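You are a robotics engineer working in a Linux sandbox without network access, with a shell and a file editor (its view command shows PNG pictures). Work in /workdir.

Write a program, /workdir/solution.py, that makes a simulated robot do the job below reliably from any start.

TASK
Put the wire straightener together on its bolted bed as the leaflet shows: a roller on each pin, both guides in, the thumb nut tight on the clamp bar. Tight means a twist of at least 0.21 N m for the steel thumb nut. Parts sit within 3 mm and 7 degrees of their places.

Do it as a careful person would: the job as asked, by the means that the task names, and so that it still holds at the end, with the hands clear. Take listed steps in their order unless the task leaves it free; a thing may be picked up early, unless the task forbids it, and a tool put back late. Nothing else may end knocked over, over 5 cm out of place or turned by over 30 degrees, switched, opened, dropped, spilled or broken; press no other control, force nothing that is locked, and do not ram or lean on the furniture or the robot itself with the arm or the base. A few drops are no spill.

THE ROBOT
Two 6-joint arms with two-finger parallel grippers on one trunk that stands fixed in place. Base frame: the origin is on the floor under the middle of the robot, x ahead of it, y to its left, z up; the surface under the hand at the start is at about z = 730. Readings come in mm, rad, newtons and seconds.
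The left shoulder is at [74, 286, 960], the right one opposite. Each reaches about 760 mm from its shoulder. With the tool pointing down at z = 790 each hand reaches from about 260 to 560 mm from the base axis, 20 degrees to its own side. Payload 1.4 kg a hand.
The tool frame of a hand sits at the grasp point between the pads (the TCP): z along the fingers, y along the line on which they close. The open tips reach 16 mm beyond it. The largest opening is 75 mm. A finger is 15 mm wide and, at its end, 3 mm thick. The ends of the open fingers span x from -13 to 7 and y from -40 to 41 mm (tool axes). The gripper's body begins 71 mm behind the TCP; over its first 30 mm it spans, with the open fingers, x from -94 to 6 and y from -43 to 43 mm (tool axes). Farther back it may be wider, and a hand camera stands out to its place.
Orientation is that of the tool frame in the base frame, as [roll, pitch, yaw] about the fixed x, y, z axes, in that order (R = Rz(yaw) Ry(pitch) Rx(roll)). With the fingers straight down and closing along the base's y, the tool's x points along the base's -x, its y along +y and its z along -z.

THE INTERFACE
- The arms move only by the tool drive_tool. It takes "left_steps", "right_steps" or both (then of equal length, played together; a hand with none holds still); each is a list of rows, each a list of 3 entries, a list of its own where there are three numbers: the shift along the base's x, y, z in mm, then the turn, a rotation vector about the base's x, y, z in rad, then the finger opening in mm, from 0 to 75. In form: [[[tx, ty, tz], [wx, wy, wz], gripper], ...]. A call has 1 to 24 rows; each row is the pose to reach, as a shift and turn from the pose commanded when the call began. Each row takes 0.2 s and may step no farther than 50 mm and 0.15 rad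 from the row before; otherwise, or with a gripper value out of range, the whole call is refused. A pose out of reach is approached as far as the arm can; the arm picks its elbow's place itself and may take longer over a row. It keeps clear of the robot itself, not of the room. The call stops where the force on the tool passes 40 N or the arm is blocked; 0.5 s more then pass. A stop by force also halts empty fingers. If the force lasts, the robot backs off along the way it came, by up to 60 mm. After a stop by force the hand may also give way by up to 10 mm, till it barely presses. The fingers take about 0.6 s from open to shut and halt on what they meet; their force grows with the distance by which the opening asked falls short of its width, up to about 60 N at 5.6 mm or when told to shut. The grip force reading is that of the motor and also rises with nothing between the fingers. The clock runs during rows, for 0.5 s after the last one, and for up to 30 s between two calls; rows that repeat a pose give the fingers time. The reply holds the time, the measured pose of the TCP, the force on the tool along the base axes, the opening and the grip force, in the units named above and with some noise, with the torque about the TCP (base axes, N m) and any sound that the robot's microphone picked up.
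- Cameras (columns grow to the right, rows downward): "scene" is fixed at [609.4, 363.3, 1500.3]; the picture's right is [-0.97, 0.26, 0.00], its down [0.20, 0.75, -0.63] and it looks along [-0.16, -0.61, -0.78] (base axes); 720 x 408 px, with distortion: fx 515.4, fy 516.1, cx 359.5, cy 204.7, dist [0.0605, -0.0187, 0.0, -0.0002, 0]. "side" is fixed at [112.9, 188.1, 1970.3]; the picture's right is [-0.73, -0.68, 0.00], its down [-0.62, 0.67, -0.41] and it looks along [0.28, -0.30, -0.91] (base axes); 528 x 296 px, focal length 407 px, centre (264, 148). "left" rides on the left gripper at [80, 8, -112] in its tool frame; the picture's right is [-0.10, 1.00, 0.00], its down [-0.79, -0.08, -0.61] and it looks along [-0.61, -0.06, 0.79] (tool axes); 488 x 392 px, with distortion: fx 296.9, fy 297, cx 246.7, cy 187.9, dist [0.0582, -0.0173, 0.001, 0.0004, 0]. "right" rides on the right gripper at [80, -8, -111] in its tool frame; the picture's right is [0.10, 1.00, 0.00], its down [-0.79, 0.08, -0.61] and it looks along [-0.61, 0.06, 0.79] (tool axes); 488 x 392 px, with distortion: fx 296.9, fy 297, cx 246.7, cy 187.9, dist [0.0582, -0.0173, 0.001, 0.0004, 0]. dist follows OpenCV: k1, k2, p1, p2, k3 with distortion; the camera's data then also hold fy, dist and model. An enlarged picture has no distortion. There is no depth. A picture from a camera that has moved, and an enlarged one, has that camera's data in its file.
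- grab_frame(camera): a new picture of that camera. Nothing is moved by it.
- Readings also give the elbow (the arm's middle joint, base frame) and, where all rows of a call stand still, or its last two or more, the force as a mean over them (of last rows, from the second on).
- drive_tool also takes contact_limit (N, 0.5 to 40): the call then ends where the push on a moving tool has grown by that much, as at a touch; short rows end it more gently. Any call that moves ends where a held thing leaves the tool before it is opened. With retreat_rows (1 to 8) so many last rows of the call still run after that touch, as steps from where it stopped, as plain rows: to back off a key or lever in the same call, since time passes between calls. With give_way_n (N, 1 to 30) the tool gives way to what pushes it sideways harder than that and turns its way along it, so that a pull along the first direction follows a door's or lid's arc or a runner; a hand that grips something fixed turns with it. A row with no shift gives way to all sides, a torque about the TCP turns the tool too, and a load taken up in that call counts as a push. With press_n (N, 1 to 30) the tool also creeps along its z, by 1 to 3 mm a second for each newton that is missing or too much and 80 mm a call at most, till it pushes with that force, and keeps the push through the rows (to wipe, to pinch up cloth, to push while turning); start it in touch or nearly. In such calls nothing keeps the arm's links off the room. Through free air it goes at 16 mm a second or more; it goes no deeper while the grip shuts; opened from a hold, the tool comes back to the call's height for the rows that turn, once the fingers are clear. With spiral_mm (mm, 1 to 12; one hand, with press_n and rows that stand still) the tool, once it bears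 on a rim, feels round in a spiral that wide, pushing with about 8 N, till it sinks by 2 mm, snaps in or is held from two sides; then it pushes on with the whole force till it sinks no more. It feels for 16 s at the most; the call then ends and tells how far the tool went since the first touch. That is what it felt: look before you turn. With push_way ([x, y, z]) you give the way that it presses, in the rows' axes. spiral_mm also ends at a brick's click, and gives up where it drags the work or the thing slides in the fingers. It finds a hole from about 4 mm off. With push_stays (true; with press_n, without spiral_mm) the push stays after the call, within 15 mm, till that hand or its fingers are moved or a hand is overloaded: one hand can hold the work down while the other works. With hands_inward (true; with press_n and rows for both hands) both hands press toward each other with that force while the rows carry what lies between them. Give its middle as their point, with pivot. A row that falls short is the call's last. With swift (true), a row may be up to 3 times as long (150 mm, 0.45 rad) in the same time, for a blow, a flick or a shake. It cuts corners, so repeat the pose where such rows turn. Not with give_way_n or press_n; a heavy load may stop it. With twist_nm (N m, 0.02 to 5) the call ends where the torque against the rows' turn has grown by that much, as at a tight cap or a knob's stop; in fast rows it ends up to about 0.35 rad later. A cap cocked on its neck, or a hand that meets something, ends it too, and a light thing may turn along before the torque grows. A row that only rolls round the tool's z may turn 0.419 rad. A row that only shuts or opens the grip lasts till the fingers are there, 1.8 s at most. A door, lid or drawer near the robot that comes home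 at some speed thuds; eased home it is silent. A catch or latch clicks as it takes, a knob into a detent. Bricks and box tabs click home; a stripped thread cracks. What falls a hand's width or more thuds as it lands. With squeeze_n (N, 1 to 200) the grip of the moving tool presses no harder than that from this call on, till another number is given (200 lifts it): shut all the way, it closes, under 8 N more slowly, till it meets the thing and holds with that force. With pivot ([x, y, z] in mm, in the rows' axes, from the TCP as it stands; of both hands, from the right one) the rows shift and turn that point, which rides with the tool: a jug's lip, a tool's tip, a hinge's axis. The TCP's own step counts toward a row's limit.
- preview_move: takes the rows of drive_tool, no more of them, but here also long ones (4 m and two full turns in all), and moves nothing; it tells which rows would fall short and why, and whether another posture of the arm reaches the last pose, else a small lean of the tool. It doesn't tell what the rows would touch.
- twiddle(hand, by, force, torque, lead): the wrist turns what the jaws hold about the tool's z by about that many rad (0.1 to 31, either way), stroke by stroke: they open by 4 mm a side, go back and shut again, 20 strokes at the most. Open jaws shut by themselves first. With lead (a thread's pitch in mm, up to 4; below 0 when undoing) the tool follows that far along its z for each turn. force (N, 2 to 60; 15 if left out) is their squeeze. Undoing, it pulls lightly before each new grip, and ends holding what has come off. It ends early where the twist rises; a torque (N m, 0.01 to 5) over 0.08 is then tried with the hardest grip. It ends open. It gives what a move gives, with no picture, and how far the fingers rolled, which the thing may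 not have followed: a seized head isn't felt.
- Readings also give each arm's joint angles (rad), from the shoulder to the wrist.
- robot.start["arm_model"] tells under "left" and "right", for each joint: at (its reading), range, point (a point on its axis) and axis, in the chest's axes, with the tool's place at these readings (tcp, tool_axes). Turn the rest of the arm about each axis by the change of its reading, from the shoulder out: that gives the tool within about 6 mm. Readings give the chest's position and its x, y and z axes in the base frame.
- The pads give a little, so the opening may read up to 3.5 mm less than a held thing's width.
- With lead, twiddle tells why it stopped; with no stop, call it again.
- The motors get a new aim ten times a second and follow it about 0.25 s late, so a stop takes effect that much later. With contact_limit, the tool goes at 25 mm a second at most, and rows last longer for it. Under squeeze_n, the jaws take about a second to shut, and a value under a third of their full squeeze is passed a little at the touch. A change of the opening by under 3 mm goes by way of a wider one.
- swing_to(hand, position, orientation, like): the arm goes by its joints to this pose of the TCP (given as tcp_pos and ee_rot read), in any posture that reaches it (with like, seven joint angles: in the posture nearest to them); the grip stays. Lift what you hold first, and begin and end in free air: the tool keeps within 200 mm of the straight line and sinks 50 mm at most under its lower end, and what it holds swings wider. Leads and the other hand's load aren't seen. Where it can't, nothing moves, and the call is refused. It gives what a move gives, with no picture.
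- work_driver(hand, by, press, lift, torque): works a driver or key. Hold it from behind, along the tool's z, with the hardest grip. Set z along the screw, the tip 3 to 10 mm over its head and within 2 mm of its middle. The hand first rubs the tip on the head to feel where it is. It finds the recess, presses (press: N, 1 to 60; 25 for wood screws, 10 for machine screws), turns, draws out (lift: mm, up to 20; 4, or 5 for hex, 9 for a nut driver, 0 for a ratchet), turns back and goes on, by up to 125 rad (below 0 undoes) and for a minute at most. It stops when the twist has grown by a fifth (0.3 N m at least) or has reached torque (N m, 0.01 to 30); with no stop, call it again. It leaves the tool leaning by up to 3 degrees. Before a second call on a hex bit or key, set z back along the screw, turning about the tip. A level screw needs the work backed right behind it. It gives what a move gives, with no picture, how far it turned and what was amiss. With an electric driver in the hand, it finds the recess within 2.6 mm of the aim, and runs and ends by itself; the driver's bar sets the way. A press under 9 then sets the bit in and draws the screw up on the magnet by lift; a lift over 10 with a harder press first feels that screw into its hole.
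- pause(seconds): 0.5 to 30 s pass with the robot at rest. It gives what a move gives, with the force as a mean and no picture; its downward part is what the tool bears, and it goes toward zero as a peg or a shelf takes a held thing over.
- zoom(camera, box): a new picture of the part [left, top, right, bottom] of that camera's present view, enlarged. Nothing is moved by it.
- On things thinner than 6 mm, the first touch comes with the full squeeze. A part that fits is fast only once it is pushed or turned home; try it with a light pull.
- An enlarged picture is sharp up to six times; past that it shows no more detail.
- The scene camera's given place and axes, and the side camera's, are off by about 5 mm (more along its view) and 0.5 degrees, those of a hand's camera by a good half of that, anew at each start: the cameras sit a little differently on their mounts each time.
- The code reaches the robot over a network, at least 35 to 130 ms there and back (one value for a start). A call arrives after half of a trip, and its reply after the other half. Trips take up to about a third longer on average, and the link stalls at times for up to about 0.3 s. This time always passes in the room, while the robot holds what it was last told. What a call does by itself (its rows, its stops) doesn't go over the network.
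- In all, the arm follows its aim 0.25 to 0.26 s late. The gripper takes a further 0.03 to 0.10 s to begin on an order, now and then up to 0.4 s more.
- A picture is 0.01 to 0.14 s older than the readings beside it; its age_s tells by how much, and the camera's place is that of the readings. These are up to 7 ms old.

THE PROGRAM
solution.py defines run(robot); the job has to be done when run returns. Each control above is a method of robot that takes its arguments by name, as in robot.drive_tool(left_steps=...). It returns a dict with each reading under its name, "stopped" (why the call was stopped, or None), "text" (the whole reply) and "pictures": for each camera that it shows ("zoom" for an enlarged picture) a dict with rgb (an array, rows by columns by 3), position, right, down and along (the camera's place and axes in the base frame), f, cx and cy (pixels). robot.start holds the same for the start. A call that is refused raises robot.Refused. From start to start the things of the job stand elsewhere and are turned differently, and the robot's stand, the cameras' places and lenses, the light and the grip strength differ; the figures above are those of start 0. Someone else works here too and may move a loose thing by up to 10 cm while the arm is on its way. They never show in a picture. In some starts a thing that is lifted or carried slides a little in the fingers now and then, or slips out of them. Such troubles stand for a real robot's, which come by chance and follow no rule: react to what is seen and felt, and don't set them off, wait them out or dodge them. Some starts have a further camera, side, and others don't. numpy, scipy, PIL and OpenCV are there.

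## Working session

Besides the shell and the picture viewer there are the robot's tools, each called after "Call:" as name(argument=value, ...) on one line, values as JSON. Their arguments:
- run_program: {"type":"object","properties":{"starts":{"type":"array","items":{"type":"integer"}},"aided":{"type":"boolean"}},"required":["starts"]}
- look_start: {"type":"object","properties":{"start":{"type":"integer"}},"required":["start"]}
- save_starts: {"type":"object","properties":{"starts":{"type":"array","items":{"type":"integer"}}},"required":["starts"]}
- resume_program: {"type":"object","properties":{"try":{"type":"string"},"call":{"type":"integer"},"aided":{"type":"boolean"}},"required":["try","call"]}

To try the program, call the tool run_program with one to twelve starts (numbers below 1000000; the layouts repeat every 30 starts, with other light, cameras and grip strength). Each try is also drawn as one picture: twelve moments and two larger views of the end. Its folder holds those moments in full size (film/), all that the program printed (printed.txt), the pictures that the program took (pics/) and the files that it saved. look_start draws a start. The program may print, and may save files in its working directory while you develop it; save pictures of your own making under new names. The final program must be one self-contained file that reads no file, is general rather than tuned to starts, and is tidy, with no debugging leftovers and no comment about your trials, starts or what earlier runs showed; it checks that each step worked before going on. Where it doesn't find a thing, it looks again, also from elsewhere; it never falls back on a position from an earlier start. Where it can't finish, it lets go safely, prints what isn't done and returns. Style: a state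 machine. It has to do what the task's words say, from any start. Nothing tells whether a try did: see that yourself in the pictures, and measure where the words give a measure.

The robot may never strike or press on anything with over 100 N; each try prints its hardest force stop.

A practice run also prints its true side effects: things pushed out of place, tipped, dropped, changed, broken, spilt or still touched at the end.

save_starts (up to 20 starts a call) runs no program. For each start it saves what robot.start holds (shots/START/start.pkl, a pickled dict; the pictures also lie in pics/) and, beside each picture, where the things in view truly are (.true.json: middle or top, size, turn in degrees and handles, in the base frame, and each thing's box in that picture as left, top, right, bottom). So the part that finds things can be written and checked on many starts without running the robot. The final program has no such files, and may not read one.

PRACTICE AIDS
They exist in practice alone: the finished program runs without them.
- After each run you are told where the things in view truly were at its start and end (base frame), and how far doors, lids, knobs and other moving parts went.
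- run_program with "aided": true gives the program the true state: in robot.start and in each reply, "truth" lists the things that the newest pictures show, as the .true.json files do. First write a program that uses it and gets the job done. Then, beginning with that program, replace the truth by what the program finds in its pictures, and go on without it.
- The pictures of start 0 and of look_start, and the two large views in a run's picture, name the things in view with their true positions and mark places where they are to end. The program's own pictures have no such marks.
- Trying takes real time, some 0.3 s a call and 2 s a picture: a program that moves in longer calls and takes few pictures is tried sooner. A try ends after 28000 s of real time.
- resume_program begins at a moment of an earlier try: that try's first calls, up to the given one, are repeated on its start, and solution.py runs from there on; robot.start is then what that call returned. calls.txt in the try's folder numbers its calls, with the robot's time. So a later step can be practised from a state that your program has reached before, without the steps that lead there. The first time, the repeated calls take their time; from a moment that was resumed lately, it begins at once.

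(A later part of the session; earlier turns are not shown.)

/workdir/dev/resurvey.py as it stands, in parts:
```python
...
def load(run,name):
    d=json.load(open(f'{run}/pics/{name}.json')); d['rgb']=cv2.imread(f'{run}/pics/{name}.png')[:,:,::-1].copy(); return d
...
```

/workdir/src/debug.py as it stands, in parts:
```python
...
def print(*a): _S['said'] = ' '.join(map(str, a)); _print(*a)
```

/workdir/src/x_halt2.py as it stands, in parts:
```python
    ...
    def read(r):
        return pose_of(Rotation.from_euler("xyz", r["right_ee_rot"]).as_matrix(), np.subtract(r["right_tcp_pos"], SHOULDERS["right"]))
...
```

View /workdir/runs/053_start80/film.png

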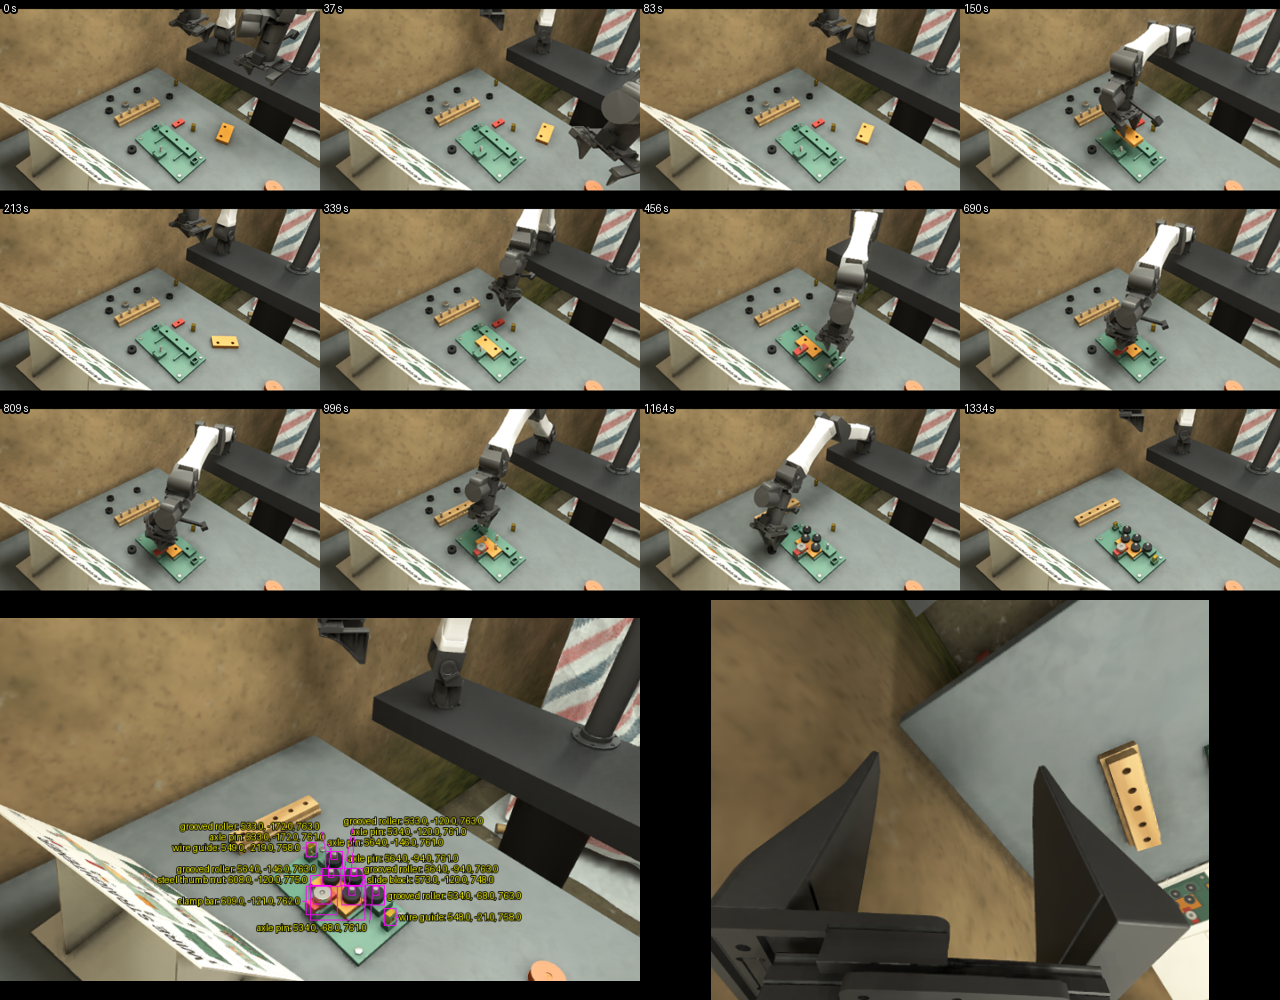

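```bash
cd /workdir; python3 - <<'E'
import glob,os,re,cv2,numpy as np
run='runs/053_start80'
calls=[l.split() for l in open(run+'/calls.txt')]
pc=[(int(c[0]),float(c[1]),c[3]) for c in calls if c[3] in('grab_frame','zoom')]
pics=[p for p in sorted(glob.glob(run+'/pics/*.png')) if not os.path.basename(p).startswith('000')]
print(len(pc),len(pics))
import json
sel=[]
for (n,t,k),p in zip(pc,pics):
    d=json.load(open(p[:-4]+'.json'))
    if 365<t<720 and d['position'][2]<1200: sel.append((n,t,p))
print(len(sel)); print([(n,t) for n,t,p in sel])
ims=[]
for n,t,p in sel[:48]:
    im=cv2.resize(cv2.imread(p),(244,196),interpolation=cv2.INTER_AREA)[::-1,::-1].copy()
    cv2.putText(im,f'{n} {t:.0f}s',(3,14),0,.5,(0,0,0),3);cv2.putText(im,f'{n} {t:.0f}s',(3,14),0,.5,(0,255,255),1); ims.append(im)
while len(ims)%8: ims.append(ims[0]*0)
cv2.imwrite('/tmp/a.png',np.vstack([np.hstack(ims[i:i+8]) for i in range(0,len(ims),8)]))
E
```

```text
254 254
38
[(187, 366.6), (188, 366.7), (190, 370.8), (192, 373.0), (198, 383.4), (199, 383.5), (201, 385.0), (205, 391.8), (211, 402.1), (212, 402.3), (216, 407.9), (217, 408.0), (219, 411.9), (220, 412.1), (232, 440.8), (234, 444.5), (236, 456.4), (238, 458.5), (244, 467.2), (254, 508.3), (256, 529.3), (258, 531.6), (265, 544.6), (274, 567.4), (276, 569.5), (282, 578.2), (283, 578.4), (285, 579.7), (289, 584.9), (295, 594.0), (296, 594.1), (299, 600.9), (301, 602.6), (302, 602.7), (316, 642.6), (317, 642.8), (330, 681.3), (331, 681.4)]
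```

View /tmp/a.png

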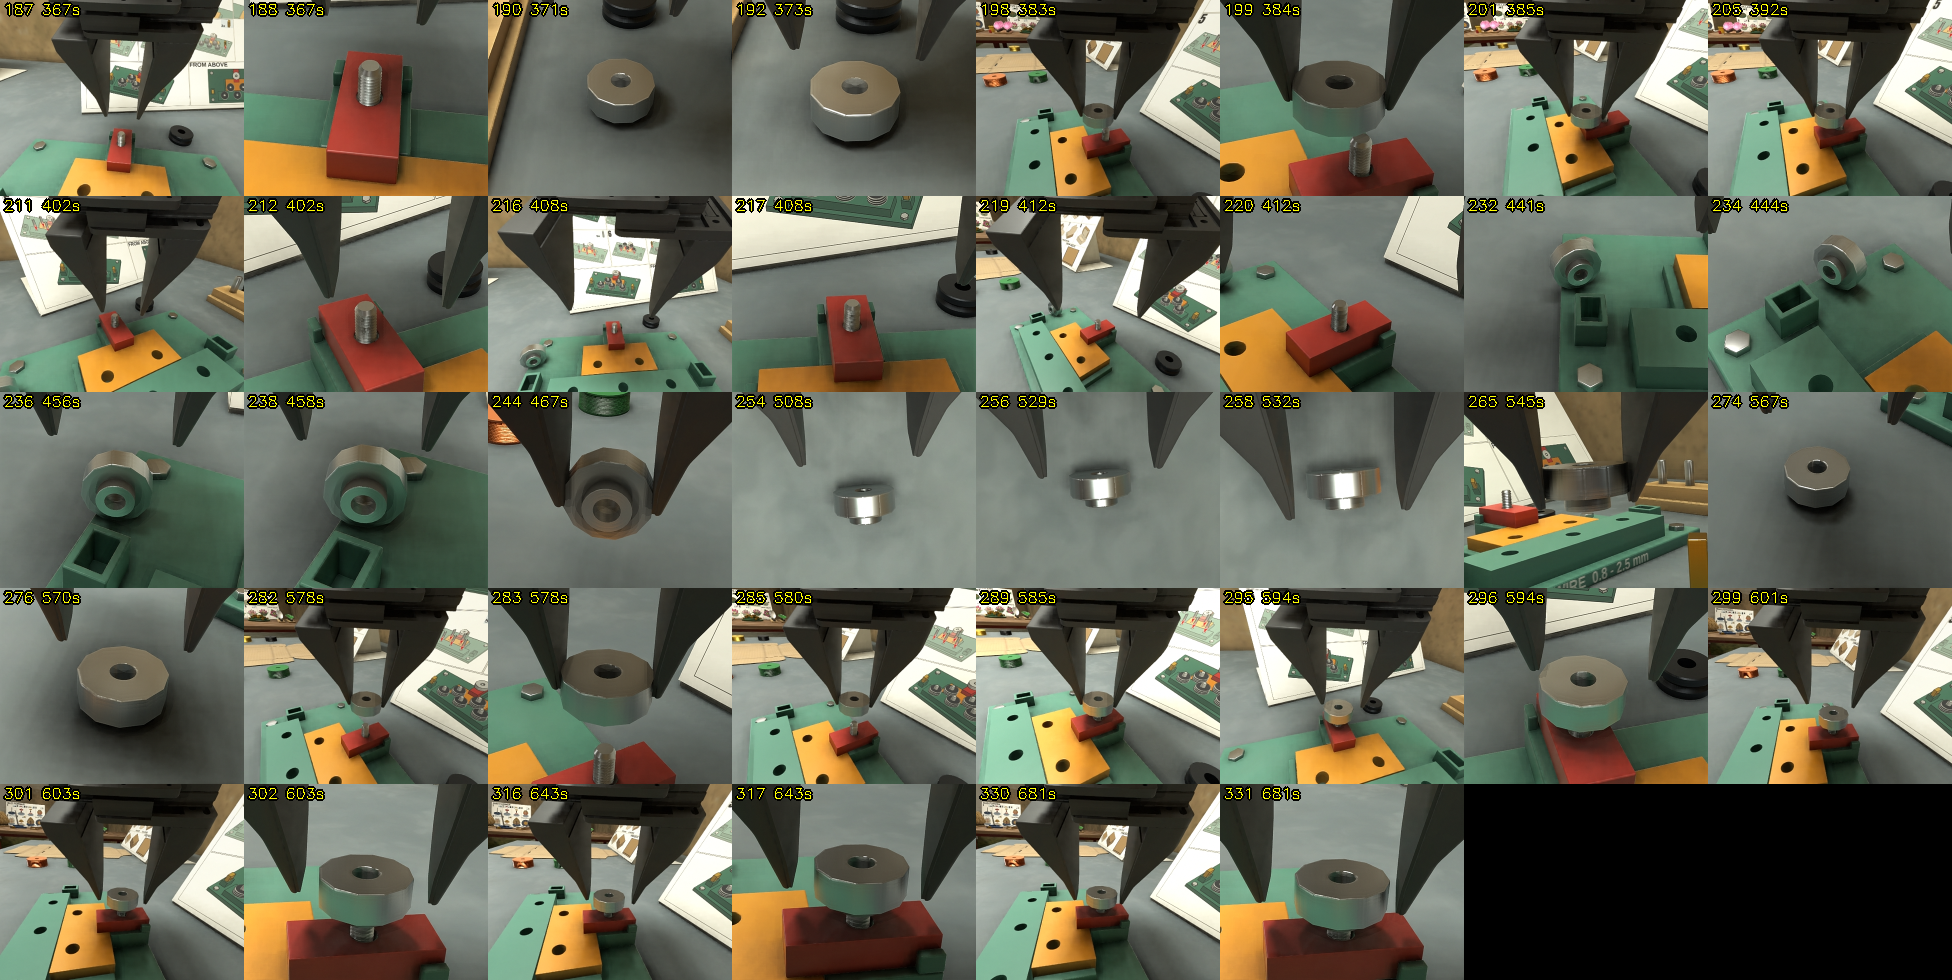

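```bash
cd /workdir; cat > dev/strip.py <<'E'
import glob,os,sys,cv2,json,numpy as np
run,t0,t1=sys.argv[1],float(sys.argv[2]),float(sys.argv[3])
calls=[l.split() for l in open(run+'/calls.txt')]
pc=[(int(c[0]),float(c[1]),c[3]) for c in calls if c[3] in('grab_frame','zoom')]
pics=[p for p in sorted(glob.glob(run+'/pics/*.png')) if not os.path.basename(p).startswith('000')]
sel=[(n,t,p) for (n,t,k),p in zip(pc,pics) if t0<t<t1 and json.load(open(p[:-4]+'.json'))['position'][2]<1200]
print([(n,t,os.path.basename(p)[:-4]) for n,t,p in sel]); ims=[]
for n,t,p in sel[:42]:
    im=cv2.resize(cv2.imread(p),(280,225),interpolation=cv2.INTER_AREA)[::-1,::-1].copy()
    cv2.putText(im,f'{n} {t:.0f}s',(3,14),0,.5,(0,0,0),3);cv2.putText(im,f'{n} {t:.0f}s',(3,14),0,.5,(0,255,255),1); ims.append(im)
while len(ims)%7: ims.append(ims[0]*0)
cv2.imwrite('/tmp/a.png',np.vstack([np.hstack(ims[i:i+7]) for i in range(0,len(ims),7)]))
E
python3 dev/strip.py runs/053_start80 60 366; awk '$2>60 && $2<260 {printf "%s:%s:%s ", $1,$2,substr($4,1,1)}' runs/053_start80/calls.txt
```

```text
[(39, 87.6, '049_zoom'), (41, 89.7, '052_zoom'), (58, 126.1, '072_zoom'), (60, 130.4, '075_zoom'), (62, 137.1, '077_zoom'), (64, 139.1, '080_zoom'), (71, 151.1, '088_right'), (72, 151.3, '089_zoom'), (79, 173.1, '098_zoom'), (87, 190.7, '107_zoom'), (89, 192.9, '110_zoom'), (107, 232.9, '130_zoom'), (109, 237.1, '132_zoom'), (111, 244.0, '135_zoom'), (113, 245.9, '137_zoom'), (131, 283.7, '157_zoom'), (133, 288.0, '159_zoom'), (138, 304.9, '165_zoom'), (140, 307.1, '167_zoom'), (147, 321.2, '175_right'), (148, 321.4, '176_zoom'), (150, 323.3, '178_right'), (154, 328.3, '182_right'), (156, 329.9, '184_right'), (160, 333.2, '188_right'), (161, 333.4, '189_zoom'), (163, 339.2, '192_zoom'), (165, 341.4, '194_zoom'),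 (173, 352.2, '202_right'), (174, 352.3, '203_zoom'), (176, 353.6, '205_right'), (180, 358.4, '210_right'), (182, 361.1, '212_right')]
29:60.6:d 30:63.4:d 31:63.4:g 32:63.5:z 33:63.5:z 34:63.6:z 35:63.6:z 36:65.7:z 37:83.4:d 38:87.6:d 39:87.6:z 40:89.6:d 41:89.7:z 42:90.9:d 43:92.3:d 44:93.4:d 45:95.1:d 46:96.3:d 47:97.2:d 48:98.4:d 49:102.6:d 50:107.6:d 51:107.6:g 52:107.7:z 53:107.7:z 54:107.8:z 55:107.9:z 56:122.1:d 57:126.1:d 58:126.1:z 59:130.3:d 60:130.4:z 61:137.0:d 62:137.1:z 63:139.1:d 64:139.1:z 65:140.4:d 66:141.8:d 67:143.0:d 68:144.7:d 69:150.1:d 70:151.1:d 71:151.1:g 72:151.3:z 73:155.2:d 74:156.5:d 75:160.3:d 76:166.7:d 77:172.1:d 78:173.0:d 79:173.1:z 80:175.2:d 81:177.1:d 82:178.3:d 83:179.4:d 84:181.2:d 85:186.6:d 86:190.6:d 87:190.7:z 88:192.9:d 89:192.9:z 90:194.2:d 91:195.3:d 92:196.5:d 93:197.8:d 94:199.0:d 95:201.3:d 96:202.4:d 97:203.6:d 98:207.8:d 99:212.8:d 100:212.8:g 101:212.9:z 102:212.9:z 103:213.0:z 104:213.1:z 105:228.7:d 106:232.9:d 107:232.9:z 108:237.1:d 109:237.1:z 110:243.9:d 111:244.0:z 112:245.9:d 113:245.9:z 114:247.2:d 115:248.5:d 116:249.7:d 117:250.8:d 118:253.4:d 119:254.6:d 120:255.7:d 
```

View /tmp/a.png

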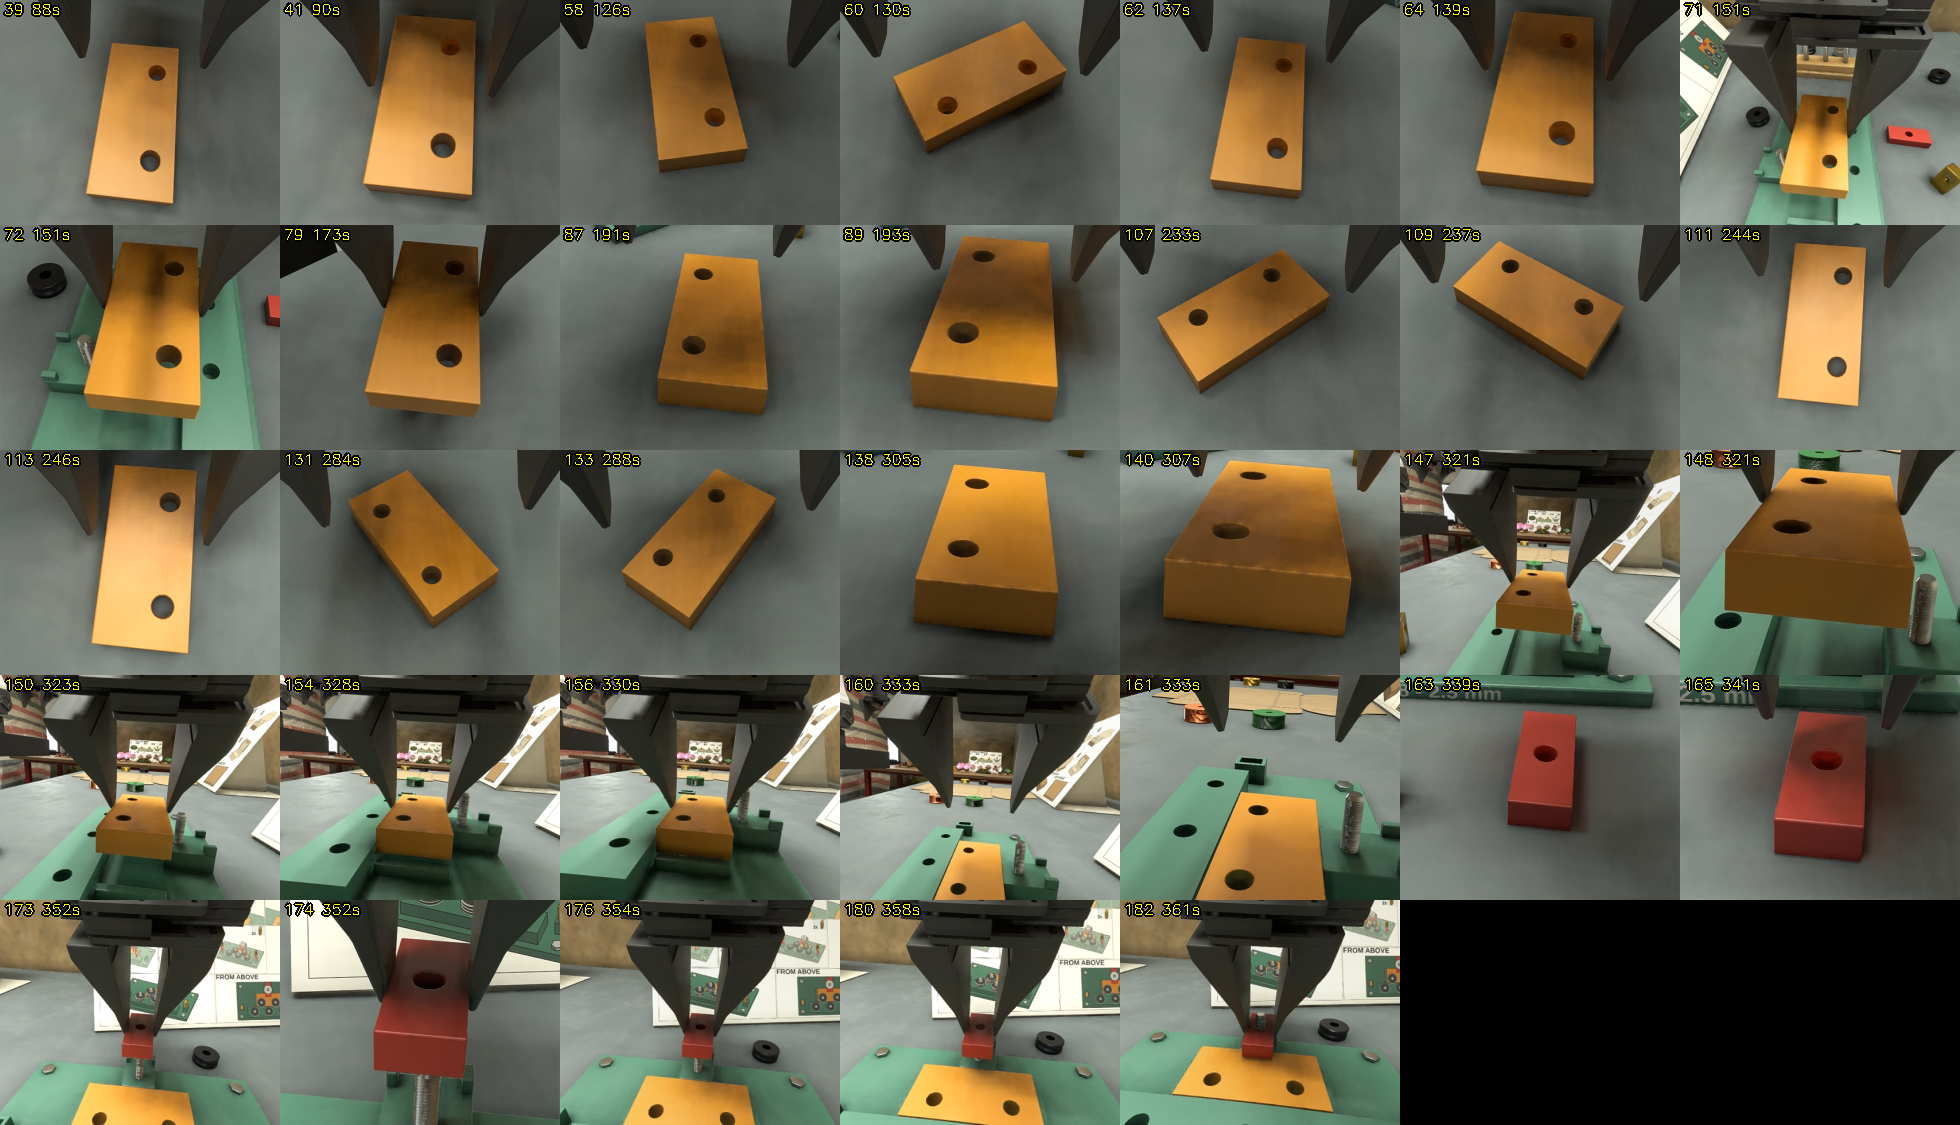

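```bash
cd /workdir && cmp solution.py old/solution_053.py && echo "same as validated build" && python3 -c "import ast;ast.parse(open('solution.py').read());print('parses')" && wc -l solution.py && grep -nE "open\(|truth|pickle|np\.load|imread|imwrite|\.save\(" solution.py | head; grep -nE "print\(" solution.py; grep -niE "#.*(start [0-9]|trial|earlier run|try [0-9])" solution.py | head; ls; ls -t tries 2>/dev/null | head -15
```

```text
same as validated build
parses
2686 solution.py
1776:            print(f"Setback in {state.name}: {setback}")
2617:                    print(f"The thumb nut is tight, with a twist of {rise:.2f} N m.")
2667:                print(f"Not done: a {seat.kind.name} is not in its place.")
2669:            print("Not done: the thumb nut is not tight.")
build.sh
dev
old
pics
runs
shots
solution.py
src
start0
```

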